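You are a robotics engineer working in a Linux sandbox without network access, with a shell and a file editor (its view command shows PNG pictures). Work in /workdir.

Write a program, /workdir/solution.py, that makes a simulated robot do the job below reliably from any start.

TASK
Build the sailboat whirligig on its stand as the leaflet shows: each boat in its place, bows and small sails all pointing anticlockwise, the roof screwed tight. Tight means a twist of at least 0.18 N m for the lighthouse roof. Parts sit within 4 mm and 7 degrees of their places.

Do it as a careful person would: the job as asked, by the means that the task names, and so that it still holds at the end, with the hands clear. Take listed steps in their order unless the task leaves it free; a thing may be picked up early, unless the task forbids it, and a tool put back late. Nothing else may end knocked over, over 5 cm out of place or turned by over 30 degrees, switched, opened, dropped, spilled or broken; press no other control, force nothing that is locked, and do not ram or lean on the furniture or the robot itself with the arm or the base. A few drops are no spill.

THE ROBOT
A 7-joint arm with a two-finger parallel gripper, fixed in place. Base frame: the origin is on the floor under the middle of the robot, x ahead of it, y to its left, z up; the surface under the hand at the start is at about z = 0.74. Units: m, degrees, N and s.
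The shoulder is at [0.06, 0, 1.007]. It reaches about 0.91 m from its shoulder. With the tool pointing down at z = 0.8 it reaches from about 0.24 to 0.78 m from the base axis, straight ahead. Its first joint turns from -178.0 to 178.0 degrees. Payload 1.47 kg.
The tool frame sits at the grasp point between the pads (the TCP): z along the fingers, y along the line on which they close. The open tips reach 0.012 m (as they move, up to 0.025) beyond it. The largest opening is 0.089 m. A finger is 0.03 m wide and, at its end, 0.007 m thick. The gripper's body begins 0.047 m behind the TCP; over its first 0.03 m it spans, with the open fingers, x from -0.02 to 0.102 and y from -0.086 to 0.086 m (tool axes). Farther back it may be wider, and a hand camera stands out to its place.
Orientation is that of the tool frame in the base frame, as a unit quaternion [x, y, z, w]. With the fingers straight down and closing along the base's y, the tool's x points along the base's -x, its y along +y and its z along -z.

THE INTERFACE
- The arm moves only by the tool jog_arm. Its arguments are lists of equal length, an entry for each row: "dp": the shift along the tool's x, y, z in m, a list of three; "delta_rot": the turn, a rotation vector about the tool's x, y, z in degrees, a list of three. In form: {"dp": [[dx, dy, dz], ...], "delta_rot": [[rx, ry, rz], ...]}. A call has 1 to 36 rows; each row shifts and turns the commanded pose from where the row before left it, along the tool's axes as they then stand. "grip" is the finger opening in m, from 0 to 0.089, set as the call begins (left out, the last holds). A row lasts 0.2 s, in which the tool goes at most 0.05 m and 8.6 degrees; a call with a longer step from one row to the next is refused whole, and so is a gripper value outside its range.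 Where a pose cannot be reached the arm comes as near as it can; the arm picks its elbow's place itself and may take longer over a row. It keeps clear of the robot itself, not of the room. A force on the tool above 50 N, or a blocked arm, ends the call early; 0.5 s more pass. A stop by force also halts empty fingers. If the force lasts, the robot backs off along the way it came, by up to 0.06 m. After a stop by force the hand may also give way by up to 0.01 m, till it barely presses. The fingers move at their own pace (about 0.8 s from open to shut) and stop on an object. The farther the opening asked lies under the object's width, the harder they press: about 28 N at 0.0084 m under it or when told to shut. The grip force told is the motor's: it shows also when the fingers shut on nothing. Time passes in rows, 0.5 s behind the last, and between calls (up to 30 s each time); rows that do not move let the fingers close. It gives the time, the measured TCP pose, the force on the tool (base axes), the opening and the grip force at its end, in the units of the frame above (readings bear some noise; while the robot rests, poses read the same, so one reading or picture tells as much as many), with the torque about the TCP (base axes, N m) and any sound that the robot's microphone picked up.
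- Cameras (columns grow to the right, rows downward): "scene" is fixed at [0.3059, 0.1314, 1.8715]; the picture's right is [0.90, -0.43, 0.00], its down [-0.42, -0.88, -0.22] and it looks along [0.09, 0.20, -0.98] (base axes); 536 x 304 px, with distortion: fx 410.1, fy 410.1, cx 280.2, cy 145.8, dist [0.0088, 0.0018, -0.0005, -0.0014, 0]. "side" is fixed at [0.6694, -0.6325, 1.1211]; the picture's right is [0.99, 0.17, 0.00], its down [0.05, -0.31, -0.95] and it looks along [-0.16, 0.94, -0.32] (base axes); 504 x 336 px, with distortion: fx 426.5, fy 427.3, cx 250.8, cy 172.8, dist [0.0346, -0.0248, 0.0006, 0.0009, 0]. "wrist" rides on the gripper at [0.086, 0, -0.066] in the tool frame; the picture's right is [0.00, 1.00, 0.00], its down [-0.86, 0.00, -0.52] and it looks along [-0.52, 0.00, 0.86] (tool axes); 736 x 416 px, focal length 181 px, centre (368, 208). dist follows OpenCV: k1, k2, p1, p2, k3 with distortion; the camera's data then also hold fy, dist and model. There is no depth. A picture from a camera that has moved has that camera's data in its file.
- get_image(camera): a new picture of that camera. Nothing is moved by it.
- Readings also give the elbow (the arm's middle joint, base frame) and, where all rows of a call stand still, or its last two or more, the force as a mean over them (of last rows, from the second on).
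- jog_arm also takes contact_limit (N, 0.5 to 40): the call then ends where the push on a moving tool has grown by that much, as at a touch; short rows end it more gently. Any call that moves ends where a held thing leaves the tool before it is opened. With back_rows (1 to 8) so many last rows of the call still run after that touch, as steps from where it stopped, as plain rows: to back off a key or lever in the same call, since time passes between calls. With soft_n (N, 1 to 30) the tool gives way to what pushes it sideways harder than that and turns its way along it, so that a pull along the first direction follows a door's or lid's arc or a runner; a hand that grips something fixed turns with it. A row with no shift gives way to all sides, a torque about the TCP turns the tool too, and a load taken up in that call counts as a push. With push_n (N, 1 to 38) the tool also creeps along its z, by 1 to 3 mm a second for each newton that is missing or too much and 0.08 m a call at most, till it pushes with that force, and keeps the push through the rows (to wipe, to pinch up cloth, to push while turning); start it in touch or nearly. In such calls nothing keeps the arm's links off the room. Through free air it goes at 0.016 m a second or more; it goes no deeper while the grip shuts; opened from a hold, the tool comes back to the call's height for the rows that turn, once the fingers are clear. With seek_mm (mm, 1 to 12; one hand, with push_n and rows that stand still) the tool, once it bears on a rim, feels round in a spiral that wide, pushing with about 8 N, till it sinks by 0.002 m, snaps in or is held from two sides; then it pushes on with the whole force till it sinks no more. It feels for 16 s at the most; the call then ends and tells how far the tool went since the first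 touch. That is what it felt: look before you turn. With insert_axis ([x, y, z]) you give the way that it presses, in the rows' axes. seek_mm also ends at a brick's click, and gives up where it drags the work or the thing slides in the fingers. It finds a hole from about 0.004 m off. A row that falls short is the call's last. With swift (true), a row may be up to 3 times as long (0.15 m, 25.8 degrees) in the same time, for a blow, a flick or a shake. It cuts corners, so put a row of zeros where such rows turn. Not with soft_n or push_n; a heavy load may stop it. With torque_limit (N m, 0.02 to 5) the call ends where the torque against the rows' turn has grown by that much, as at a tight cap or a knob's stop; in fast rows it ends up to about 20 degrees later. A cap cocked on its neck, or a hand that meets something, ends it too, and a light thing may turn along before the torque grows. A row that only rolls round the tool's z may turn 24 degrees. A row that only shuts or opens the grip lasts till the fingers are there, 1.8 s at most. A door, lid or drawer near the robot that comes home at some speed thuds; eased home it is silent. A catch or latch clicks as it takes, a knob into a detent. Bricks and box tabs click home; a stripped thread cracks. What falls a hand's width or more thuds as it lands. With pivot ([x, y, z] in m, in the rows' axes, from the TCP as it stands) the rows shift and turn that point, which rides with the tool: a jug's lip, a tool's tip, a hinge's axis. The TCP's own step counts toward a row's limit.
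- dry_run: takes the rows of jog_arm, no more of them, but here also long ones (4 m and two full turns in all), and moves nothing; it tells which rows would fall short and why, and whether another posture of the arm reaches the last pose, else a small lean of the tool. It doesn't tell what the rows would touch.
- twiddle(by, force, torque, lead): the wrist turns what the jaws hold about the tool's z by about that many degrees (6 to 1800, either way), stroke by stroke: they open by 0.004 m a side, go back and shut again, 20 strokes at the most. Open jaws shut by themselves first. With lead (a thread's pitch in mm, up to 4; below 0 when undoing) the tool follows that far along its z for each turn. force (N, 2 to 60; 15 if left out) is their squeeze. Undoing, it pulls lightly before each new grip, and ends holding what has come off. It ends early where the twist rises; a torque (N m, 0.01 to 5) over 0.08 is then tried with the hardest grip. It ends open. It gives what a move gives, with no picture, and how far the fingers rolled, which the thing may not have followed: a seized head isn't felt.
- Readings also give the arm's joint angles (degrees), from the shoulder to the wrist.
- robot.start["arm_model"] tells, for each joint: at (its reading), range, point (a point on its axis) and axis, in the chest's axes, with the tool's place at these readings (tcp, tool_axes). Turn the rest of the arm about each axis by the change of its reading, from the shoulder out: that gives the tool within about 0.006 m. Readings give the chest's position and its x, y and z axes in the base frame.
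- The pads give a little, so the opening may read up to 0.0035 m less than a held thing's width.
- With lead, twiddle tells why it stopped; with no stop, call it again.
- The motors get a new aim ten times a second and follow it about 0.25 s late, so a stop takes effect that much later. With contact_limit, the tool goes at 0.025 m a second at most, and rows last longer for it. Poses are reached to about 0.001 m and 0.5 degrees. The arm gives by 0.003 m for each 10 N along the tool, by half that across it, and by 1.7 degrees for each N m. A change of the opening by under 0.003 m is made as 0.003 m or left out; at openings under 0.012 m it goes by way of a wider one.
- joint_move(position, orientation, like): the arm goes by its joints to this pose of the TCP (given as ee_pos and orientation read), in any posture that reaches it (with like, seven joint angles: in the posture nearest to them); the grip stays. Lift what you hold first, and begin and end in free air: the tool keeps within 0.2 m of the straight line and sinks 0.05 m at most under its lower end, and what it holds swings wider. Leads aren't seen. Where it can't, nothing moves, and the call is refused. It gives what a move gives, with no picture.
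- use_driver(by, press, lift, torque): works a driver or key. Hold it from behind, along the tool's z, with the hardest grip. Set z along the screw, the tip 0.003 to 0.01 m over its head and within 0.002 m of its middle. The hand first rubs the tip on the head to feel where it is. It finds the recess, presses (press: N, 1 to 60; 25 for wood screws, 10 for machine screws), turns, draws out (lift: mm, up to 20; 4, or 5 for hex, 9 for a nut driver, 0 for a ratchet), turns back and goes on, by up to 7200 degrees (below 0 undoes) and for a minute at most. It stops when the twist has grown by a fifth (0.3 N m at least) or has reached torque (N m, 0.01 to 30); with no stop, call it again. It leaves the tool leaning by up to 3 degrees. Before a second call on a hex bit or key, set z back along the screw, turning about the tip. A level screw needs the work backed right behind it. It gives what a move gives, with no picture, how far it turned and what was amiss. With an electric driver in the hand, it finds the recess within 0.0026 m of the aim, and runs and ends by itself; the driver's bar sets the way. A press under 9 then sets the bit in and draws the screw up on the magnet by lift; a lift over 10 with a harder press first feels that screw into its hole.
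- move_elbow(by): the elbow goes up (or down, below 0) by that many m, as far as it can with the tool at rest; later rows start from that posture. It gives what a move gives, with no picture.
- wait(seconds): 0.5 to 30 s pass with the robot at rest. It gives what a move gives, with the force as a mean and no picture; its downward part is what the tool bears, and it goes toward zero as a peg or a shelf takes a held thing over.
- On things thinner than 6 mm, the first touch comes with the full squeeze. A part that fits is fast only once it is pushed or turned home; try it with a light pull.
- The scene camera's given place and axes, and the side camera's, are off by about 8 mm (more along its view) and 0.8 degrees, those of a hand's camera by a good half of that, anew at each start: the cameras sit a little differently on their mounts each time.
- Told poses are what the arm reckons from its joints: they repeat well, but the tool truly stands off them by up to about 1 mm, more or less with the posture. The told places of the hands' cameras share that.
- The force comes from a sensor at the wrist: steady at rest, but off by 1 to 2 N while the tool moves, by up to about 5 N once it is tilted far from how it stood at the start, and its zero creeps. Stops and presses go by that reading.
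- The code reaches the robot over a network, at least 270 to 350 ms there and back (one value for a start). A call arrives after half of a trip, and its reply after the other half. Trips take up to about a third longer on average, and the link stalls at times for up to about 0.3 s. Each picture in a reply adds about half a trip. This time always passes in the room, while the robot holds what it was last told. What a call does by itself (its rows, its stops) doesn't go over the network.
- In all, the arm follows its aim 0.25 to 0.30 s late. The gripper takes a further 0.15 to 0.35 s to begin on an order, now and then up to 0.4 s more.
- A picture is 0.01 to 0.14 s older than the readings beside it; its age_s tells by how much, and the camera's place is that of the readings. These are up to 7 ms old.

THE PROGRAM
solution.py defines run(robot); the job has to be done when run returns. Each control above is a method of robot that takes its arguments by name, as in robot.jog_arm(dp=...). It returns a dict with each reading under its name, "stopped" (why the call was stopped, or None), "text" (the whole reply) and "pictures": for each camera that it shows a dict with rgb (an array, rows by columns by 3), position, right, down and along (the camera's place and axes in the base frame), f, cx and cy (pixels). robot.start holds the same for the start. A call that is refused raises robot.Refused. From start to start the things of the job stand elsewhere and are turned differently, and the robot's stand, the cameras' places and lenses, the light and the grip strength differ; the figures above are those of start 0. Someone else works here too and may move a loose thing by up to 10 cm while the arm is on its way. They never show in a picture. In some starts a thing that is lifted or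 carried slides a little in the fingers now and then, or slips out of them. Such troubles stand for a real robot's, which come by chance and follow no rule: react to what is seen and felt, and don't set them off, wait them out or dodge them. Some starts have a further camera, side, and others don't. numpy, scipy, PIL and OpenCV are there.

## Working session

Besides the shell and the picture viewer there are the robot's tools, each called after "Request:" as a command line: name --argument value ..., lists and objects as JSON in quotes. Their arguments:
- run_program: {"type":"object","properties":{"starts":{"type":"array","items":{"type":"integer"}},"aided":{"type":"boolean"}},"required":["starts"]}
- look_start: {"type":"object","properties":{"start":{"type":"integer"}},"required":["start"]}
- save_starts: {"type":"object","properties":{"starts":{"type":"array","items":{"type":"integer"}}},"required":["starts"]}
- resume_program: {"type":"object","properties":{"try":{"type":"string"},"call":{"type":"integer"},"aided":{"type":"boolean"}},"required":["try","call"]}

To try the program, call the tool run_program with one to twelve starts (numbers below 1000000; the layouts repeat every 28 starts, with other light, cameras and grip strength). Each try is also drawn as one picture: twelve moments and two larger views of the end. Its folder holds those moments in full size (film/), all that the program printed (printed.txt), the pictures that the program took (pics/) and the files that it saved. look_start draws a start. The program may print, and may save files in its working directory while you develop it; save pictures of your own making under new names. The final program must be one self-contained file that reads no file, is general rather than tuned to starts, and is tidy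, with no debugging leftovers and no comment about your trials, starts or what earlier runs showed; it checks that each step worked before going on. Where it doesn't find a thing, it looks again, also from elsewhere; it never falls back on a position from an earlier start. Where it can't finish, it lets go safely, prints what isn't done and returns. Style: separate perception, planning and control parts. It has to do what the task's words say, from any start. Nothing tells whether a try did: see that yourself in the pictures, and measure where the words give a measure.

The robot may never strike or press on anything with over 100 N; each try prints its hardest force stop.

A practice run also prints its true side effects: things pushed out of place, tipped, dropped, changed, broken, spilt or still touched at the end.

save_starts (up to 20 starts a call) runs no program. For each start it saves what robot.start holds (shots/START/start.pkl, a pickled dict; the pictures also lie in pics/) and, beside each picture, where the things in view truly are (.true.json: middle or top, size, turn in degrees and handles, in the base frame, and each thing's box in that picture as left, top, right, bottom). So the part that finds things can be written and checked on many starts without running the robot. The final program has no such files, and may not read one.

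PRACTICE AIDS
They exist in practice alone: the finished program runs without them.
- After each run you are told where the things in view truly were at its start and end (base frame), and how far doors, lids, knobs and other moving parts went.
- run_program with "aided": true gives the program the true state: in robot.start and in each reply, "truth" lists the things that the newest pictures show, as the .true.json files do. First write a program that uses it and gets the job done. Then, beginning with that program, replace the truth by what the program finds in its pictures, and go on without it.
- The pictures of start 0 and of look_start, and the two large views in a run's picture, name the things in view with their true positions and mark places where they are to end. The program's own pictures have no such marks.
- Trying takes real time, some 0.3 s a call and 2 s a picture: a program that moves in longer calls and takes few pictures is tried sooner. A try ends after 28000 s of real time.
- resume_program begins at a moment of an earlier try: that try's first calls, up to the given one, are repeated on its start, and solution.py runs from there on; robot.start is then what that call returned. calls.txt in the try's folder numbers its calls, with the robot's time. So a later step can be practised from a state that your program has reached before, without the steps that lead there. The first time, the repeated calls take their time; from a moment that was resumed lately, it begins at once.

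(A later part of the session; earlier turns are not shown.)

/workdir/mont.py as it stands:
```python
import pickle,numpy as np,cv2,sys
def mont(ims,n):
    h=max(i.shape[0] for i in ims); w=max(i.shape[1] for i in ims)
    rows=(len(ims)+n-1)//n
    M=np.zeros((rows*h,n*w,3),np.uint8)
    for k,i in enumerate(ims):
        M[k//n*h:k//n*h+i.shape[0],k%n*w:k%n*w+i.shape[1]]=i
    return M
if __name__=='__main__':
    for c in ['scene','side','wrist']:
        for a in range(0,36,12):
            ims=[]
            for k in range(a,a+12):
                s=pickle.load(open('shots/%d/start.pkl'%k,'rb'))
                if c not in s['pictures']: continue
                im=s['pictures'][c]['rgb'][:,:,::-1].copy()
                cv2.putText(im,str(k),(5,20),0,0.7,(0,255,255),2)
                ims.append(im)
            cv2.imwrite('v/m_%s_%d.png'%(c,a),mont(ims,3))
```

View /workdir/v/m_scene_0.png

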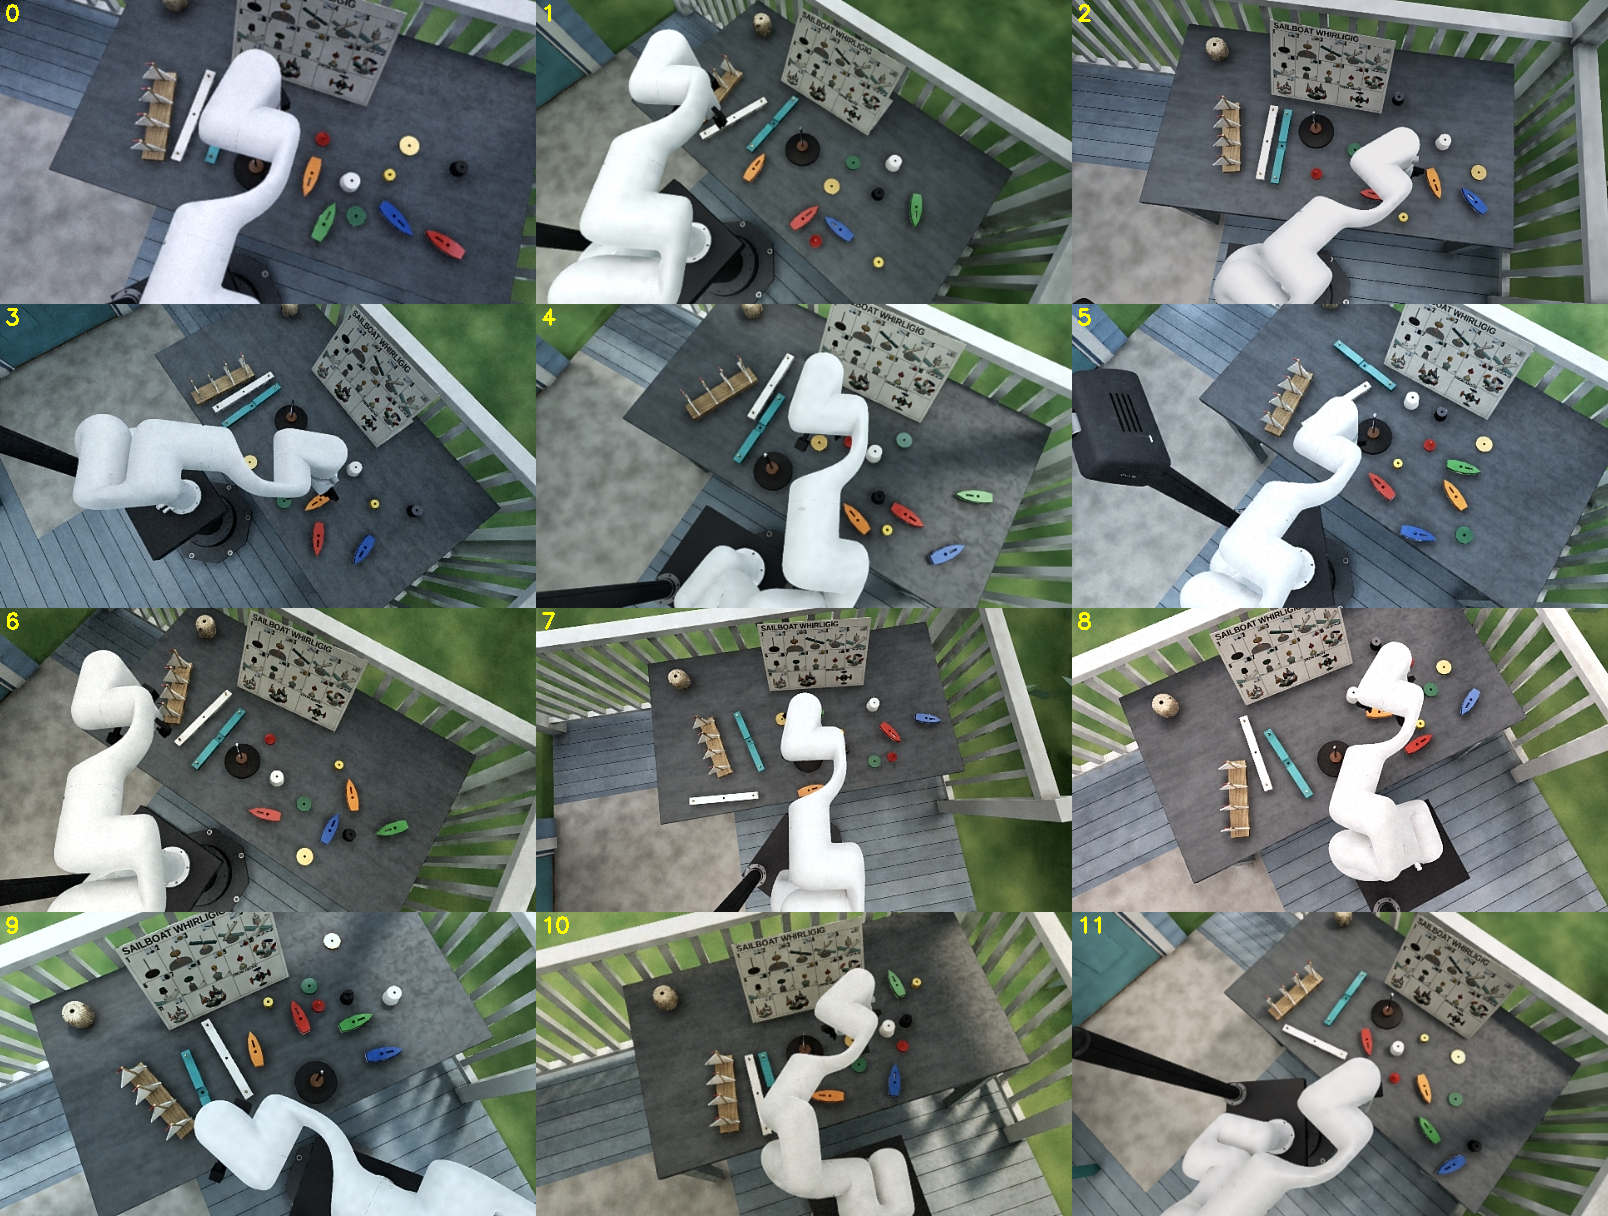

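View /workdir/v/m_side_0.png

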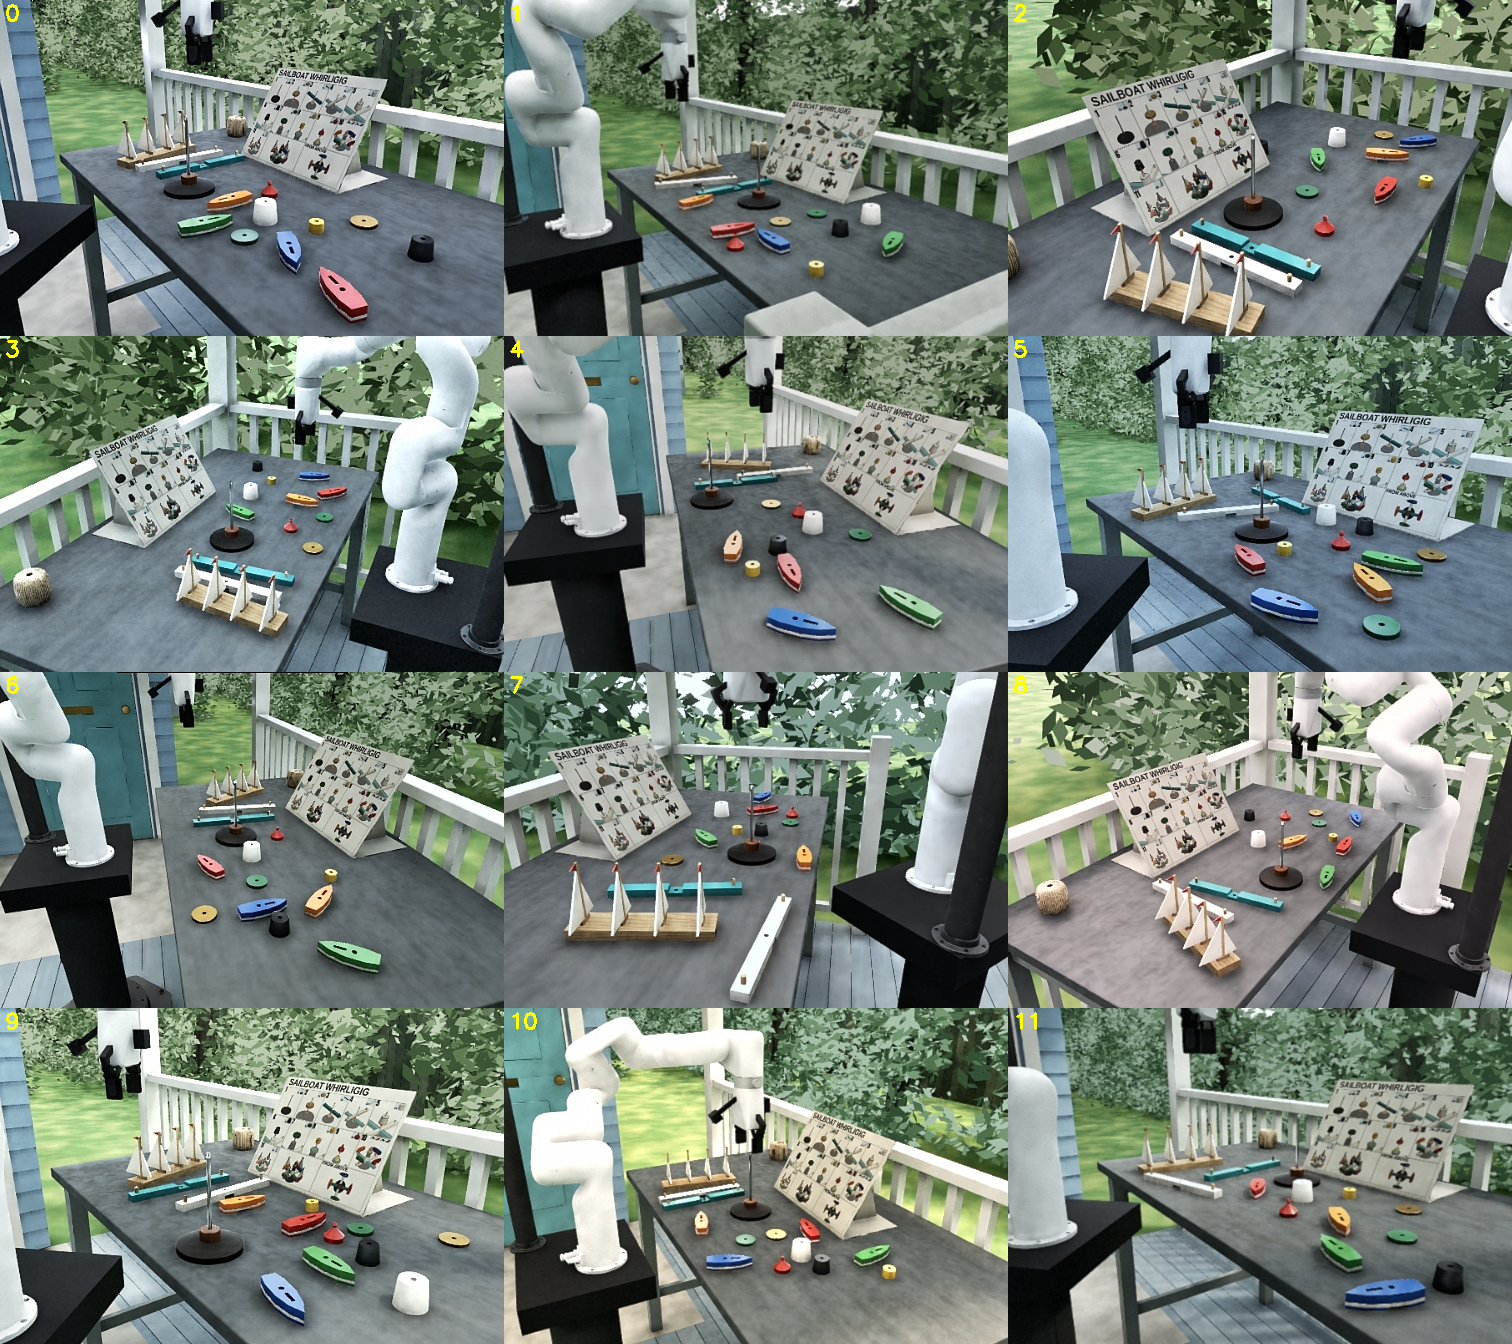

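```bash
cd /workdir; cat > tr.py <<'EOF'
import json,glob,pickle,numpy as np
def truth(k):
    T={}
    for f in glob.glob('shots/%d/pics/*.true.json'%k):
        for t in json.load(open(f))['things']:
            key=t['name'] if t['name']!='wooden sail' else ('sail',round(t['centre'][0],2),round(t['centre'][1],2))
            T[key]=t
    return T
if __name__=='__main__':
    names=set()
    for k in range(40):
        T=truth(k); s=pickle.load(open('shots/%d/start.pkl'%k,'rb'))
        st=T.get('whirligig stand')
        ch=s['chest position']
        rs={n:np.hypot(t['centre'][0]-0.06,t['centre'][1]) for n,t in T.items()}
        print(k,len(T),list(s['pictures']),'ee',s['ee_pos'],np.round(s['orientation'],2),'chest',ch,'stand',st and st['centre'],st and round(rs['whirligig stand'],2),'r',round(min(rs.values()),2),round(max(rs.values()),2),max(rs,key=rs.get), 'z',st and st['foot_top_z'])
        names|={n for n in T if isinstance(n,str)}
    print(names)
    for k in range(40):
        T=truth(k)
        for n,t in T.items():
            if 'roof' in n: print(t); break
        else: continue
        break
EOF
python3 tr.py
```

```text
0 16 ['scene', 'wrist', 'side'] ee [0.3906, 0.3642, 1.0613] [0. 1. 0. 0.] chest [-0.0002, -0.0, 1.007] stand [0.353, 0.349, 0.834] 0.46 r 0.42 0.8 black tower piece z [0.74, 0.928]
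1 16 ['scene', 'wrist', 'side'] ee [0.37, 0.1157, 1.0545] [-0.  1.  0.  0.] chest [0.0001, -0.0001, 1.0069] stand [0.544, -0.059, 0.834] 0.49 r 0.32 0.75 green boat hull z [0.74, 0.928]
2 16 ['scene', 'wrist', 'side'] ee [0.3792, -0.2655, 1.0798] [0. 1. 0. 0.] chest [-0.0, -0.0, 1.0071] stand [0.594, -0.017, 0.834] 0.53 r 0.41 0.77 brass bearing disc z [0.74, 0.928]
3 16 ['scene', 'wrist', 'side'] ee [0.435, -0.2483, 0.9943] [-0.  1.  0.  0.] chest [0.0, -0.0001, 1.0069] stand [0.556, 0.018, 0.834] 0.5 r 0.27 0.83 black tower piece z [0.74, 0.928]
4 16 ['scene', 'wrist', 'side'] ee [0.4846, -0.0254, 1.0352] [ 0.  1. -0. -0.] chest [-0.0001, 0.0001, 1.007] stand [0.366, 0.091, 0.834] 0.32 r 0.32 0.75 green boat hull z [0.74, 0.928]
5 16 ['scene', 'wrist', 'side'] ee [0.268, 0.248, 1.02] [0. 1. 0. 0.] chest [0.0, -0.0001, 1.0069] stand [0.382, 0.386, 0.834] 0.5 r 0.38 0.75 brass bearing disc z [0.74, 0.928]
6 16 ['scene', 'wrist', 'side'] ee [0.3784, 0.1953, 1.0701] [0. 1. 0. 0.] chest [0.0001, 0.0001, 1.007] stand [0.486, 0.012, 0.834] 0.43 r 0.35 0.75 green boat hull z [0.74, 0.928]
7 16 ['scene', 'wrist', 'side'] ee [0.4239, 0.2817, 1.0738] [-0.  1.  0.  0.] chest [0.0001, 0.0, 1.007] stand [0.408, 0.275, 0.834] 0.44 r 0.31 0.79 blue boat hull z [0.74, 0.928]
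8 16 ['scene', 'wrist', 'side'] ee [0.4574, -0.0729, 1.086] [ 0.  1. -0.  0.] chest [0.0001, 0.0, 1.0072] stand [0.431, 0.096, 0.834] 0.38 r 0.26 0.73 black tower piece z [0.74, 0.928]
9 16 ['scene', 'wrist', 'side'] ee [0.1108, 0.4063, 1.0151] [-0.  1. -0.  0.] chest [-0.0001, -0.0, 1.0071] stand [0.315, 0.274, 0.834] 0.37 r 0.37 0.81 brass bearing disc z [0.74, 0.928]
10 16 ['scene', 'wrist', 'side'] ee [0.4617, -0.033, 1.0047] [0. 1. 0. 0.] chest [0.0001, 0.0001, 1.007] stand [0.526, 0.087, 0.834] 0.47 r 0.3 0.71 lantern bead z [0.74, 0.928]
11 16 ['scene', 'wrist', 'side'] ee [0.3644, 0.0879, 1.089] [ 0.  1. -0.  0.] chest [-0.0003, 0.0001, 1.007] stand [0.513, 0.459, 0.834] 0.64 r 0.39 0.76 brass bearing disc z [0.74, 0.928]
12 16 ['scene', 'wrist', 'side'] ee [0.4535, 0.0488, 0.9952] [0. 1. 0. 0.] chest [0.0002, 0.0001, 1.007] stand [0.443, 0.33, 0.834] 0.51 r 0.37 0.76 ('sail', 0.28, 0.73) z [0.74, 0.928]
13 16 ['scene', 'wrist', 'side'] ee [0.4528, -0.0969, 1.0146] [0. 1. 0. 0.] chest [-0.0001, -0.0001, 1.007] stand [0.635, 0.096, 0.834] 0.58 r 0.27 0.77 brass bearing disc z [0.74, 0.928]
14 16 ['scene', 'wrist', 'side'] ee [0.3841, 0.1337, 1.0272] [ 0.  1. -0.  0.] chest [-0.0001, -0.0, 1.0069] stand [0.516, 0.104, 0.834] 0.47 r 0.29 0.73 lantern bead z [0.74, 0.928]
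15 16 ['scene', 'wrist', 'side'] ee [0.2599, -0.2586, 1.0034] [-0.  1. -0. -0.] chest [0.0, -0.0001, 1.007] stand [0.533, -0.07, 0.834] 0.48 r 0.3 0.7 black tower piece z [0.74, 0.928]
16 16 ['scene', 'wrist', 'side'] ee [0.463, 0.0072, 0.9998] [0. 1. 0. 0.] chest [-0.0, -0.0001, 1.007] stand [0.397, -0.059, 0.834] 0.34 r 0.34 0.85 black tower piece z [0.74, 0.928]
17 16 ['scene', 'wrist', 'side'] ee [0.3529, 0.15, 1.0814] [ 0.  1. -0.  0.] chest [0.0, 0.0, 1.0068] stand [0.504, 0.057, 0.834] 0.45 r 0.33 0.76 ('sail', 0.66, 0.47) z [0.74, 0.928]
18 16 ['scene', 'wrist', 'side'] ee [0.0929, 0.3595, 1.0184] [0. 1. 0. 0.] chest [0.0001, -0.0001, 1.007] stand [0.513, 0.431, 0.834] 0.63 r 0.45 0.76 lantern bead z [0.74, 0.928]
19 16 ['scene', 'wrist', 'side'] ee [0.4567, -0.0767, 1.0333] [0. 1. 0. 0.] chest [0.0, -0.0, 1.0073] stand [0.428, 0.07, 0.834] 0.37 r 0.33 0.73 ('sail', 0.67, 0.41) z [0.74, 0.928]
20 16 ['scene', 'wrist', 'side'] ee [0.416, 0.1214, 1.0581] [0. 1. 0. 0.] chest [0.0, -0.0001, 1.0071] stand [0.524, 0.341, 0.834] 0.58 r 0.33 0.81 lantern bead z [0.74, 0.928]
21 16 ['scene', 'wrist', 'side'] ee [0.3614, 0.1329, 1.0943] [ 0.  1.  0. -0.] chest [-0.0, 0.0001, 1.0073] stand [0.38, 0.442, 0.834] 0.55 r 0.36 0.83 brass bearing disc z [0.74, 0.928]
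22 16 ['scene', 'wrist', 'side'] ee [0.2876, 0.3058, 0.9983] [0. 1. 0. 0.] chest [-0.0, 0.0001, 1.007] stand [0.354, 0.432, 0.834] 0.52 r 0.42 0.84 black tower piece z [0.74, 0.928]
23 16 ['scene', 'wrist', 'side'] ee [0.0527, 0.5288, 1.0713] [0. 1. 0. 0.] chest [0.0001, 0.0001, 1.0069] stand [0.511, 0.471, 0.834] 0.65 r 0.35 0.76 ('sail', 0.09, 0.76) z [0.74, 0.928]
24 16 ['scene', 'wrist', 'side'] ee [0.4556, -0.0853, 1.0078] [-0.  1.  0.  0.] chest [0.0001, 0.0001, 1.0071] stand [0.386, -0.047, 0.834] 0.33 r 0.33 0.79 lantern bead z [0.74, 0.928]
25 16 ['scene', 'wrist', 'side'] ee [0.4501, -0.0219, 1.069] [0. 1. 0. 0.] chest [0.0, 0.0001, 1.0069] stand [0.527, 0.106, 0.834] 0.48 r 0.31 0.75 ('sail', 0.63, 0.49) z [0.74, 0.928]
26 16 ['scene', 'wrist', 'side'] ee [0.4576, 0.214, 1.0188] [-0.  1.  0. -0.] chest [0.0, -0.0001, 1.007] stand [0.665, 0.142, 0.834] 0.62 r 0.36 0.74 ('sail', 0.62, 0.49) z [0.74, 0.928]
27 16 ['scene', 'wrist', 'side'] ee [0.084, 0.4936, 1.0011] [0. 1. 0. 0.] chest [0.0001, 0.0, 1.0069] stand [0.363, 0.38, 0.834] 0.49 r 0.34 0.8 black tower piece z [0.74, 0.928]
28 16 ['scene', 'wrist', 'side'] ee [0.3907, 0.2969, 1.0887] [0. 1. 0. 0.] chest [0.0001, -0.0001, 1.007] stand [0.353, 0.349, 0.834] 0.46 r 0.42 0.8 black tower piece z [0.74, 0.928]
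29 16 ['scene', 'wrist', 'side'] ee [0.4797, -0.0162, 1.0247] [0. 1. 0. 0.] chest [-0.0002, -0.0, 1.0071] stand [0.544, -0.059, 0.834] 0.49 r 0.32 0.75 green boat hull z [0.74, 0.928]
30 16 ['scene', 'wrist', 'side'] ee [0.4087, -0.2379, 1.034] [-0.  1.  0.  0.] chest [-0.0001, 0.0001, 1.007] stand [0.594, -0.017, 0.834] 0.53 r 0.41 0.77 brass bearing disc z [0.74, 0.928]
31 16 ['scene', 'wrist', 'side'] ee [0.4551, 0.0408, 1.0255] [ 0.  1. -0.  0.] chest [0.0, 0.0001, 1.0072] stand [0.556, 0.018, 0.834] 0.5 r 0.27 0.83 black tower piece z [0.74, 0.928]
32 16 ['scene', 'wrist', 'side'] ee [0.4446, -0.2952, 0.9911] [-0.  1.  0.  0.] chest [0.0, 0.0, 1.007] stand [0.366, 0.091, 0.834] 0.32 r 0.32 0.75 green boat hull z [0.74, 0.928]
33 16 ['scene', 'wrist', 'side'] ee [0.4293, 0.1405, 1.0153] [0. 1. 0. 0.] chest [-0.0, 0.0001, 1.0069] stand [0.382, 0.386, 0.834] 0.5 r 0.38 0.75 brass bearing disc z [0.74, 0.928]
34 16 ['scene', 'wrist', 'side'] ee [0.4177, -0.218, 1.0833] [0. 1. 0. 0.] chest [0.0002, 0.0002, 1.007] stand [0.486, 0.012, 0.834] 0.43 r 0.35 0.75 green boat hull z [0.74, 0.928]
35 16 ['scene', 'wrist', 'side'] ee [0.2303, 0.4733, 1.0449] [0. 1. 0. 0.] chest [0.0, 0.0002, 1.007] stand [0.408, 0.275, 0.834] 0.44 r 0.31 0.79 blue boat hull z [0.74, 0.928]
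36 16 ['scene', 'wrist', 'side'] ee [0.3894, 0.3277, 1.0034] [0. 1. 0. 0.] chest [0.0, -0.0, 1.0069] stand [0.431, 0.096, 0.834] 0.38 r 0.26 0.73 black tower piece z [0.74, 0.928]
37 16 ['scene', 'wrist', 'side'] ee [0.3903, 0.0304, 1.0769] [0. 1. 0. 0.] chest [-0.0002, 0.0001, 1.007] stand [0.315, 0.274, 0.834] 0.37 r 0.37 0.81 brass bearing disc z [0.74, 0.928]
38 16 ['scene', 'wrist', 'side'] ee [0.4158, 0.1134, 1.051] [-0.  1.  0.  0.] chest [0.0001, 0.0001, 1.0069] stand [0.526, 0.087, 0.834] 0.47 r 0.3 0.71 lantern bead z [0.74, 0.928]
39 16 ['scene', 'wrist', 'side'] ee [0.4697, 0.1057, 1.0021] [ 0.  1. -0.  0.] chest [-0.0, -0.0001, 1.0068] stand [0.513, 0.459, 0.834] 0.64 r 0.39 0.76 brass bearing disc z [0.74, 0.928]
{'green boat hull', 'whirligig stand', 'blue boat hull', 'orange boat hull', 'lantern bead', 'gallery disc', 'white cross arm', 'black tower piece', 'brass bearing disc', 'teal cross arm', 'white tower piece', 'red boat hull'}
```

Request:
look_start --start 9

```text
time_s: 0.0
ee_pos: [0.1108, 0.4063, 1.0151]
orientation: [-0.001, 1.0, -0.001, 0.0]
force: [0.0, 0.0, 0.0]
ft_torque: [0.0, 0.0, 0.0]
gripper_width: 0.0888
grasp_force: 0.0
joint angles: [82.6, -13.0, 0.3, 122.7, 0.0, 70.4, -97.2]
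elbow: [0.0579, -0.0151, 1.3041]
chest position: [-0.0001, -0.0, 1.0071]
chest axes: [[1.0, -0.0002, 0.0], [0.0002, 1.0, 0.0], [0.0, 0.0, 1.0]]
pictures: runs/003_start9/pics/000_scene.png, runs/003_start9/pics/000_wrist.png, runs/003_start9/pics/000_side.png
```

View /workdir/runs/003_start9/pics/000_side.png

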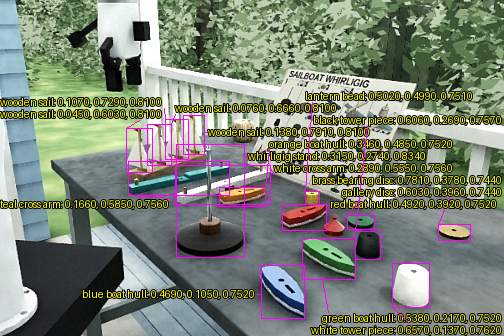

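```bash
cd /workdir; python3 -c "
import pickle,numpy as np,cv2
from mont import mont
ims=[]
for k in [10,12,16,25,26,4]:
    s=pickle.load(open('shots/%d/start.pkl'%k,'rb'))
    ims.append(s['pictures']['wrist']['rgb'][::-1,::-1,::-1].copy())
cv2.imwrite('v/a.png',mont(ims,2))
"
```

```text
(no output)
```

View /workdir/v/a.png

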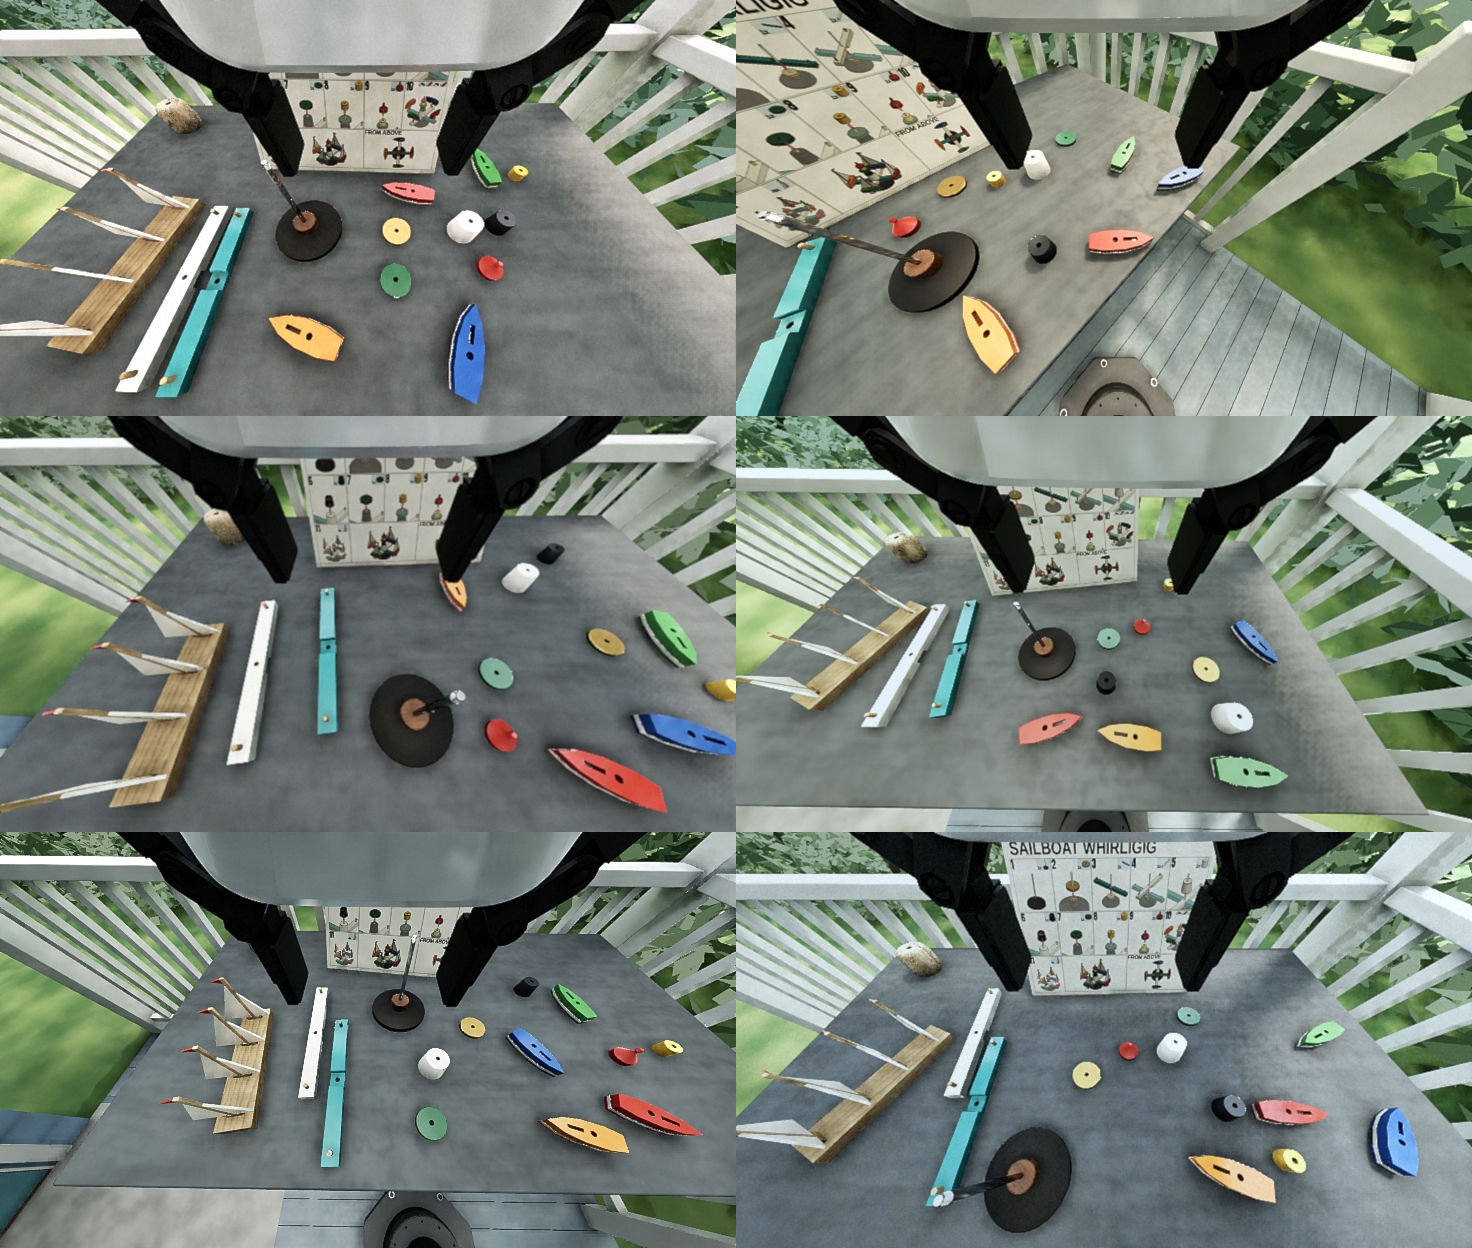

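```bash
cd /workdir; cat > lib0.py <<'EOF'
import numpy as np, cv2, pickle
from scipy.spatial.transform import Rotation as Rot
def ray(p,uv):
    u,v=uv
    x=(u-p['cx'])/p['f']; y=(v-p['cy'])/p.get('fy',p['f'])
    d=np.array(p['right'])*x+np.array(p['down'])*y+np.array(p['along'])
    return d/np.linalg.norm(d)
def hit(p,uv,z):
    d=ray(p,uv); o=np.array(p['position']); return o+d*(z-o[2])/d[2]
def tri(obs):
    A=np.zeros((3,3));b=np.zeros(3)
    for p,uv in obs:
        d=ray(p,uv);M=np.eye(3)-np.outer(d,d);A+=M;b+=M@np.array(p['position'])
    return np.linalg.solve(A,b)
CAMP=np.array([0.086,0,-0.066])
CAMR=np.array([[0,1,0],[-0.856,0,-0.517],[-0.517,0,0.856]]).T
def down(yaw,tilt=0):
    """yaw: heading the camera looks to (tool -x). tilt>0: fingers point outward along heading"""
    return Rot.from_euler('z',yaw,degrees=True).as_matrix()@Rot.from_euler('y',-tilt,degrees=True).as_matrix()@np.diag([-1.,1,-1])
class A:
    def __init__(s,robot):
        s.r=robot; s.last=robot.start; s.sync()
    def sync(s):
        s.p=np.array(s.last['ee_pos']); s.R=Rot.from_quat(s.last['orientation']).as_matrix()
    def go(s,p,R=None,step=0.04,rstep=8,grip=None,extra=0,**kw):
        R=s.R if R is None else R; p=np.array(p,float)
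        rv=Rot.from_matrix(s.R.T@R).as_rotvec(degrees=True)
        n=int(max(1,np.ceil(np.linalg.norm(p-s.p)/step),np.ceil(np.linalg.norm(rv)/rstep)))
        dps=[];drs=[];Rk=s.R
        for k in range(n):
            dps.append((Rk.T@(p-s.p)/n).tolist());drs.append((rv/n).tolist());Rk=Rk@Rot.from_rotvec(rv/n,degrees=True).as_matrix()
        dps+=[[0,0,0]]*extra;drs+=[[0,0,0]]*extra
        if grip is not None: kw['grip']=grip
        for k in range(0,len(dps),36):
            s.last=s.r.jog_arm(dp=dps[k:k+36],delta_rot=drs[k:k+36],**kw)
            if s.last['stopped']: break
        s.p=p;s.R=R
        err=np.array(s.last['ee_pos'])-p
        print('go',np.round(p,4),'err mm',np.round(err*1000,1),'rot',np.round(Rot.from_matrix(R.T@Rot.from_quat(s.last['orientation']).as_matrix()).as_rotvec(degrees=True),2),s.last['stopped'],'t',s.last['time_s'],'F',s.last['force'],'w',s.last['gripper_width'],s.last['joint angles'],list(s.last.get('pictures',{})))
        if s.last['stopped'] or np.linalg.norm(err)>0.004: s.sync()
        return s.last
    def jm(s,p,R,like=None):
        kw={} if like is None else {'like':like}
        s.last=s.r.joint_move(position=list(map(float,p)),orientation=Rot.from_matrix(R).as_quat().tolist(),**kw)
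        s.p=np.array(p,float);s.R=R
        print('jm',np.round(p,4),'err',np.round((np.array(s.last['ee_pos'])-p)*1000,1),s.last['stopped'],'t',s.last['time_s'],s.last['joint angles'])
    def pic(s,c='wrist'):
        r=s.r.get_image(camera=c); return r
EOF
python3 -c "
from lib0 import *
s=pickle.load(open('shots/0/start.pkl','rb'));P=s['pictures']
a=hit(P['wrist'],(1272/2.5,413/2.5),0.745);b=hit(P['wrist'],(922/2.5,655/2.5),0.745);print(a,b,np.linalg.norm(a-b),hit(P['scene'],(367,105),.745))
print(tri([(P['wrist'],(1745/2.5,797/2.5)),(P['side'],(695/2.5,170/2.5))]))
print(tri([(P['scene'],(1018/2.5,32/2.5)),(P['side'],(968/2.5,198/2.5))]))
print('roof',hit(P['wrist'],(892/2.5,541/2.5),0.75))
"
```

```text
[0.42736643 0.67007891 0.745     ] [0.72688726 0.36684898 0.745     ] 0.4262172245578794 [0.69164982 0.36028156 0.745     ]
[0.5258787  0.75426066 1.01107158]
[0.81085879 0.46878204 1.0023238 ]
roof [0.55749393 0.3361928  0.75      ]
```

```bash
cd /workdir; cat > solution.py <<'EOF'
import sys; sys.path.insert(0,'/workdir')
EOF
cat lib0.py > solution.py; cat >> solution.py <<'EOF'
def run(robot):
    a=A(robot)
    print({k:v for k,v in robot.start.items() if k in('truth',)})
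    B0=np.array([0.42,0.665,0.745]);B1=np.array([0.71,0.365,0.745]);T0=np.array([0.526,0.754,1.008])
    ex=B1-B0; ey=np.array([0.103,0.097,0.262]); n=np.cross(ex,ey);n/=np.linalg.norm(n)
    print(n)
    yaw=np.degrees(np.arctan2(-n[1],-n[0]))
    R=down(yaw,31)
    a.go([0.39,0.364,1.10],R)
    for u,v,d in [(0.5,0.95,0.2),(0.2,0.85,0.15),(0.5,0.85,0.15),(0.8,0.85,0.15),(0.8,0.55,0.15),(0.5,0.55,0.15),(0.2,0.55,0.15),(0.2,0.28,0.145),(0.5,0.28,0.145),(0.8,0.28,0.145)]:
        c=B0+ex*u+ey*v+n*d
        a.go(c-R@CAMP,R)
        r=a.pic()
    print(r.keys()); print(r['text'])
    a.go(a.p+[0,0,0.2])
    a.go([0.5,0.1,0.95],down(0))
    a.pic('side')
    a.go([0.5,0.1,0.95],down(90))
    a.pic('side')
EOF
```

```text
(no output)
```

Request:
run_program --starts '[0]' --aided true

```text
start 0: the program ran to its end; ended at 40 s after 26 calls; force stops 0; side effects: none; picture: runs/004_start0/film.png
truly, at the start (base frame, m): whirligig stand middle [0.353, 0.349, 0.834], turned 103.0 degrees; brass bearing disc middle [0.769, 0.212, 0.744], turned 129.0 degrees; teal cross arm middle [0.339, 0.521, 0.756], turned -134.0 degrees; white cross arm middle [0.261, 0.567, 0.756], turned 45.0 degrees; red boat hull middle [0.709, -0.058, 0.752], turned 119.0 degrees; wooden sail middle [0.108, 0.525, 0.81], turned -31.0 degrees; blue boat hull middle [0.629, 0.05, 0.752], turned -75.0 degrees; wooden sail middle [0.144, 0.585, 0.81], turned -31.0 degrees; orange boat hull middle [0.474, 0.256, 0.752], turned -135.0 degrees; wooden sail middle [0.18, 0.645, 0.81], turned -31.0 degrees; green boat hull middle [0.456, 0.134, 0.752], turned 34.0 degrees; wooden sail middle [0.217, 0.705, 0.81], turned -31.0 degrees; white tower piece middle [0.566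, 0.195, 0.762], turned -94.0 degrees; black tower piece middle [0.857, 0.093, 0.757], turned 14.0 degrees; gallery disc middle [0.537, 0.107, 0.744], turned -138.0 degrees; lantern bead middle [0.673, 0.164, 0.751], turned 123.0 degrees
truly, at the end (base frame, m): whirligig stand middle [0.353, 0.349, 0.834], turned 103.0 degrees; brass bearing disc middle [0.769, 0.212, 0.744], turned 129.0 degrees; teal cross arm middle [0.339, 0.521, 0.756], turned -134.0 degrees; white cross arm middle [0.261, 0.567, 0.756], turned 45.0 degrees; red boat hull middle [0.709, -0.058, 0.752], turned 119.0 degrees; wooden sail middle [0.108, 0.525, 0.81], turned -31.0 degrees; blue boat hull middle [0.629, 0.05, 0.752], turned -75.0 degrees; wooden sail middle [0.144, 0.585, 0.81], turned -31.0 degrees; orange boat hull middle [0.474, 0.256, 0.752], turned -135.0 degrees; wooden sail middle [0.18, 0.645, 0.81], turned -31.0 degrees; green boat hull middle [0.456, 0.134, 0.752], turned 34.0 degrees; wooden sail middle [0.217, 0.705, 0.81], turned -31.0 degrees; white tower piece middle [0.566, 0.195, 0.762], turned -94.0 degrees; black tower piece middle [0.857, 0.093, 0.757], turned 14.0 degrees; gallery disc middle [0.537, 0.107, 0.744], turned -138.0 degrees; lantern bead middle [0.673, 0.164, 0.751], turned 123.0 degrees
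centre': [0.673, 0.164, 0.751], 'size': [0.03, 0.03, 0.022], 'yaw': 123.0, 'tilt': 0, 'foot_top_z': [0.74, 0.762]}]}
[-0.63264887 -0.61156058  0.47513057]
go [0.39  0.364 1.1  ] err mm [-0.3  0.  -0.6] rot [ 0.07 -0.13 -0.01] None t 2.1 F [-0.1, 0.1, -0.3] w 0.0888 [51.2, -20.1, -2.3, 127.5, -5.0, 41.6, -172.4] []
go [0.6138 0.5597 1.0766] err mm [-0.1 -0.6  1.6] rot [-0.   -0.19  0.12] None t 5.4 F [0.1, 0.1, -0.1] w 0.0888 [42.2, 48.6, 8.3, 39.9, -8.3, 60.7, -175.9] []
go [0.5481 0.6706 1.0267] err mm [ 37.9 -65.   29.5] rot [-0.   -0.19  0.12] None t 8.0 F [-0.2, -0.3, -0.1] w 0.0888 [48.4, 59.8, 6.5, 23.2, -9.6, 66.2, -172.3] []
go [0.6351 0.5806 1.0267] err mm [-19.3   6.8   8.2] rot [-0.    0.1   0.05] None t 10.7 F [0.1, -0.3, -0.2] w 0.0888 [45.3, 61.7, 8.0, 23.2, -9.6, 64.4, -175.1] []
go [0.7221 0.4906 1.0267] err mm [-62.2  55.4   6. ] rot [ 0.01 -0.44  0.23] None t 12.6 F [-0.1, -0.3, 0.0] w 0.0888 [36.4, 63.7, 29.1, 22.2, -27.8, 65.2, -176.5] []
go [0.6912 0.4615 0.9481] err mm [ 0.3 -0.9 -0.3] rot [ 0.32 -0.03  0.07] None t 15.0 F [0.4, -0.4, -0.3] w 0.0888 [13.7, 50.4, 35.9, 65.8, -31.7, 41.2, -174.1] []
go [0.6042 0.5515 0.9481] err mm [ 1.4 -1.1 -0.1] rot [ 0.32 -0.03  0.07] None t 17.9 F [-0.1, -0.2, -0.1] w 0.0888 [24.8, 47.7, 32.7, 68.8, -35.8, 40.6, -160.5] []
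go [0.5172 0.6415 0.9481] err mm [ 1.6 -1.2 -0.7] rot [ 0.25  0.08 -0.02] None t 20.2 F [-0.4, 0.0, 0.0] w 0.0888 [39.0, 50.7, 29.5, 61.6, -39.5, 45.2, -149.6] []
go [0.4925 0.6183 0.875 ] err mm [ 1.6 -0.5  0.2] rot [ 0.36 -0.14  0.06] None t 22.2 F [0.2, 0.0, 0.0] w 0.0888 [37.0, 47.2, 26.0, 78.7, -44.9, 32.1, -140.3] []
go [0.5795 0.5283 0.875 ] err mm [ 0.7 -0.1 -0.4] rot [ 0.32 -0.03  0.07] None t 25.2 F [0.2, -0.3, -0.2] w 0.0888 [22.3, 45.4, 29.8, 84.5, -41.6, 27.7, -152.7] []
go [0.6665 0.4383 0.875 ] err mm [ 0.2 -0.2 -0.4] rot [0.14 0.04 0.01] None t 27.6 F [0.0, -0.2, -0.4] w 0.0888 [8.8, 48.6, 34.9, 82.1, -37.5, 28.2, -168.1] []
dict_keys(['stopped', 'text', 'taken', 'truth', 'pictures'])
taken
go [0.6665 0.4383 1.075 ] err mm [ 0.8 -0.2  0.3] rot [ 0.32 -0.03  0.07] None t 30.4 F [0.1, 0.0, -0.2] w 0.0888 [9.4, 40.6, 43.3, 62.9, -28.8, 54.8, -176.1] []
go [0.5  0.1  0.95] err mm [ 0.5 -0.2  0.2] rot [-0.11 -0.23  0.23] None t 34.0 F [0.1, 0.1, -0.4] w 0.0888 [-29.9, -3.3, 42.0, 122.6, 2.7, 59.7, -169.1] []
go [0.5  0.1  0.95] err mm [ 0.9  0.5 -0.2] rot [ 0.08  0.08 28.15] None t 39.3 F [-0.1, 0.2, 0.0] w 0.0888 [133.7, -101.0, -53.4, 114.8, -85.0, 127.7, -175.3] []
```

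```bash
cd /workdir; ls runs/004_start0 runs/004_start0/*/; cat runs/004_start0/calls.txt | head -8; python3 -c "
import cv2,glob
from mont import mont
f=sorted(glob.glob('runs/004_start0/pics/*wrist.png'));print(f)
ims=[cv2.resize(cv2.imread(x)[::-1,::-1][60:,100:636],None,fx=1.7,fy=1.7,interpolation=cv2.INTER_CUBIC) for x in f]
cv2.imwrite('v/a.png',mont(ims[2:6],2));cv2.imwrite('v/b.png',mont(ims[7:11],2))
"
```

```text
runs/004_start0:
calls.txt
film
film.png
pics
printed.txt
solution.py

runs/004_start0/film/:
00_0s.png
01_5s.png
02_5s.png
03_11s.png
04_18s.png
05_18s.png
06_25s.png
07_25s.png
08_30s.png
09_39s.png
10_39s.png
11_40s.png

runs/004_start0/pics/:
000_scene.json
000_scene.png
000_side.json
000_side.png
000_wrist.json
000_wrist.png
004_wrist.json
004_wrist.png
006_wrist.json
006_wrist.png
009_wrist.json
009_wrist.png
011_wrist.json
011_wrist.png
013_wrist.json
013_wrist.png
016_wrist.json
016_wrist.png
018_wrist.json
018_wrist.png
020_wrist.json
020_wrist.png
023_wrist.json
023_wrist.png
025_wrist.json
025_wrist.png
029_side.json
029_side.png
032_side.json
032_side.png
1 2.1 s jog_arm
2 5.4 s jog_arm
3 5.7 s get_image
4 8.0 s jog_arm
5 8.5 s get_image
6 10.7 s jog_arm
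7 11.1 s get_image
8 12.6 s jog_arm
['runs/004_start0/pics/000_wrist.png', 'runs/004_start0/pics/004_wrist.png', 'runs/004_start0/pics/006_wrist.png', 'runs/004_start0/pics/009_wrist.png', 'runs/004_start0/pics/011_wrist.png', 'runs/004_start0/pics/013_wrist.png', 'runs/004_start0/pics/016_wrist.png', 'runs/004_start0/pics/018_wrist.png', 'runs/004_start0/pics/020_wrist.png', 'runs/004_start0/pics/023_wrist.png', 'runs/004_start0/pics/025_wrist.png']
```

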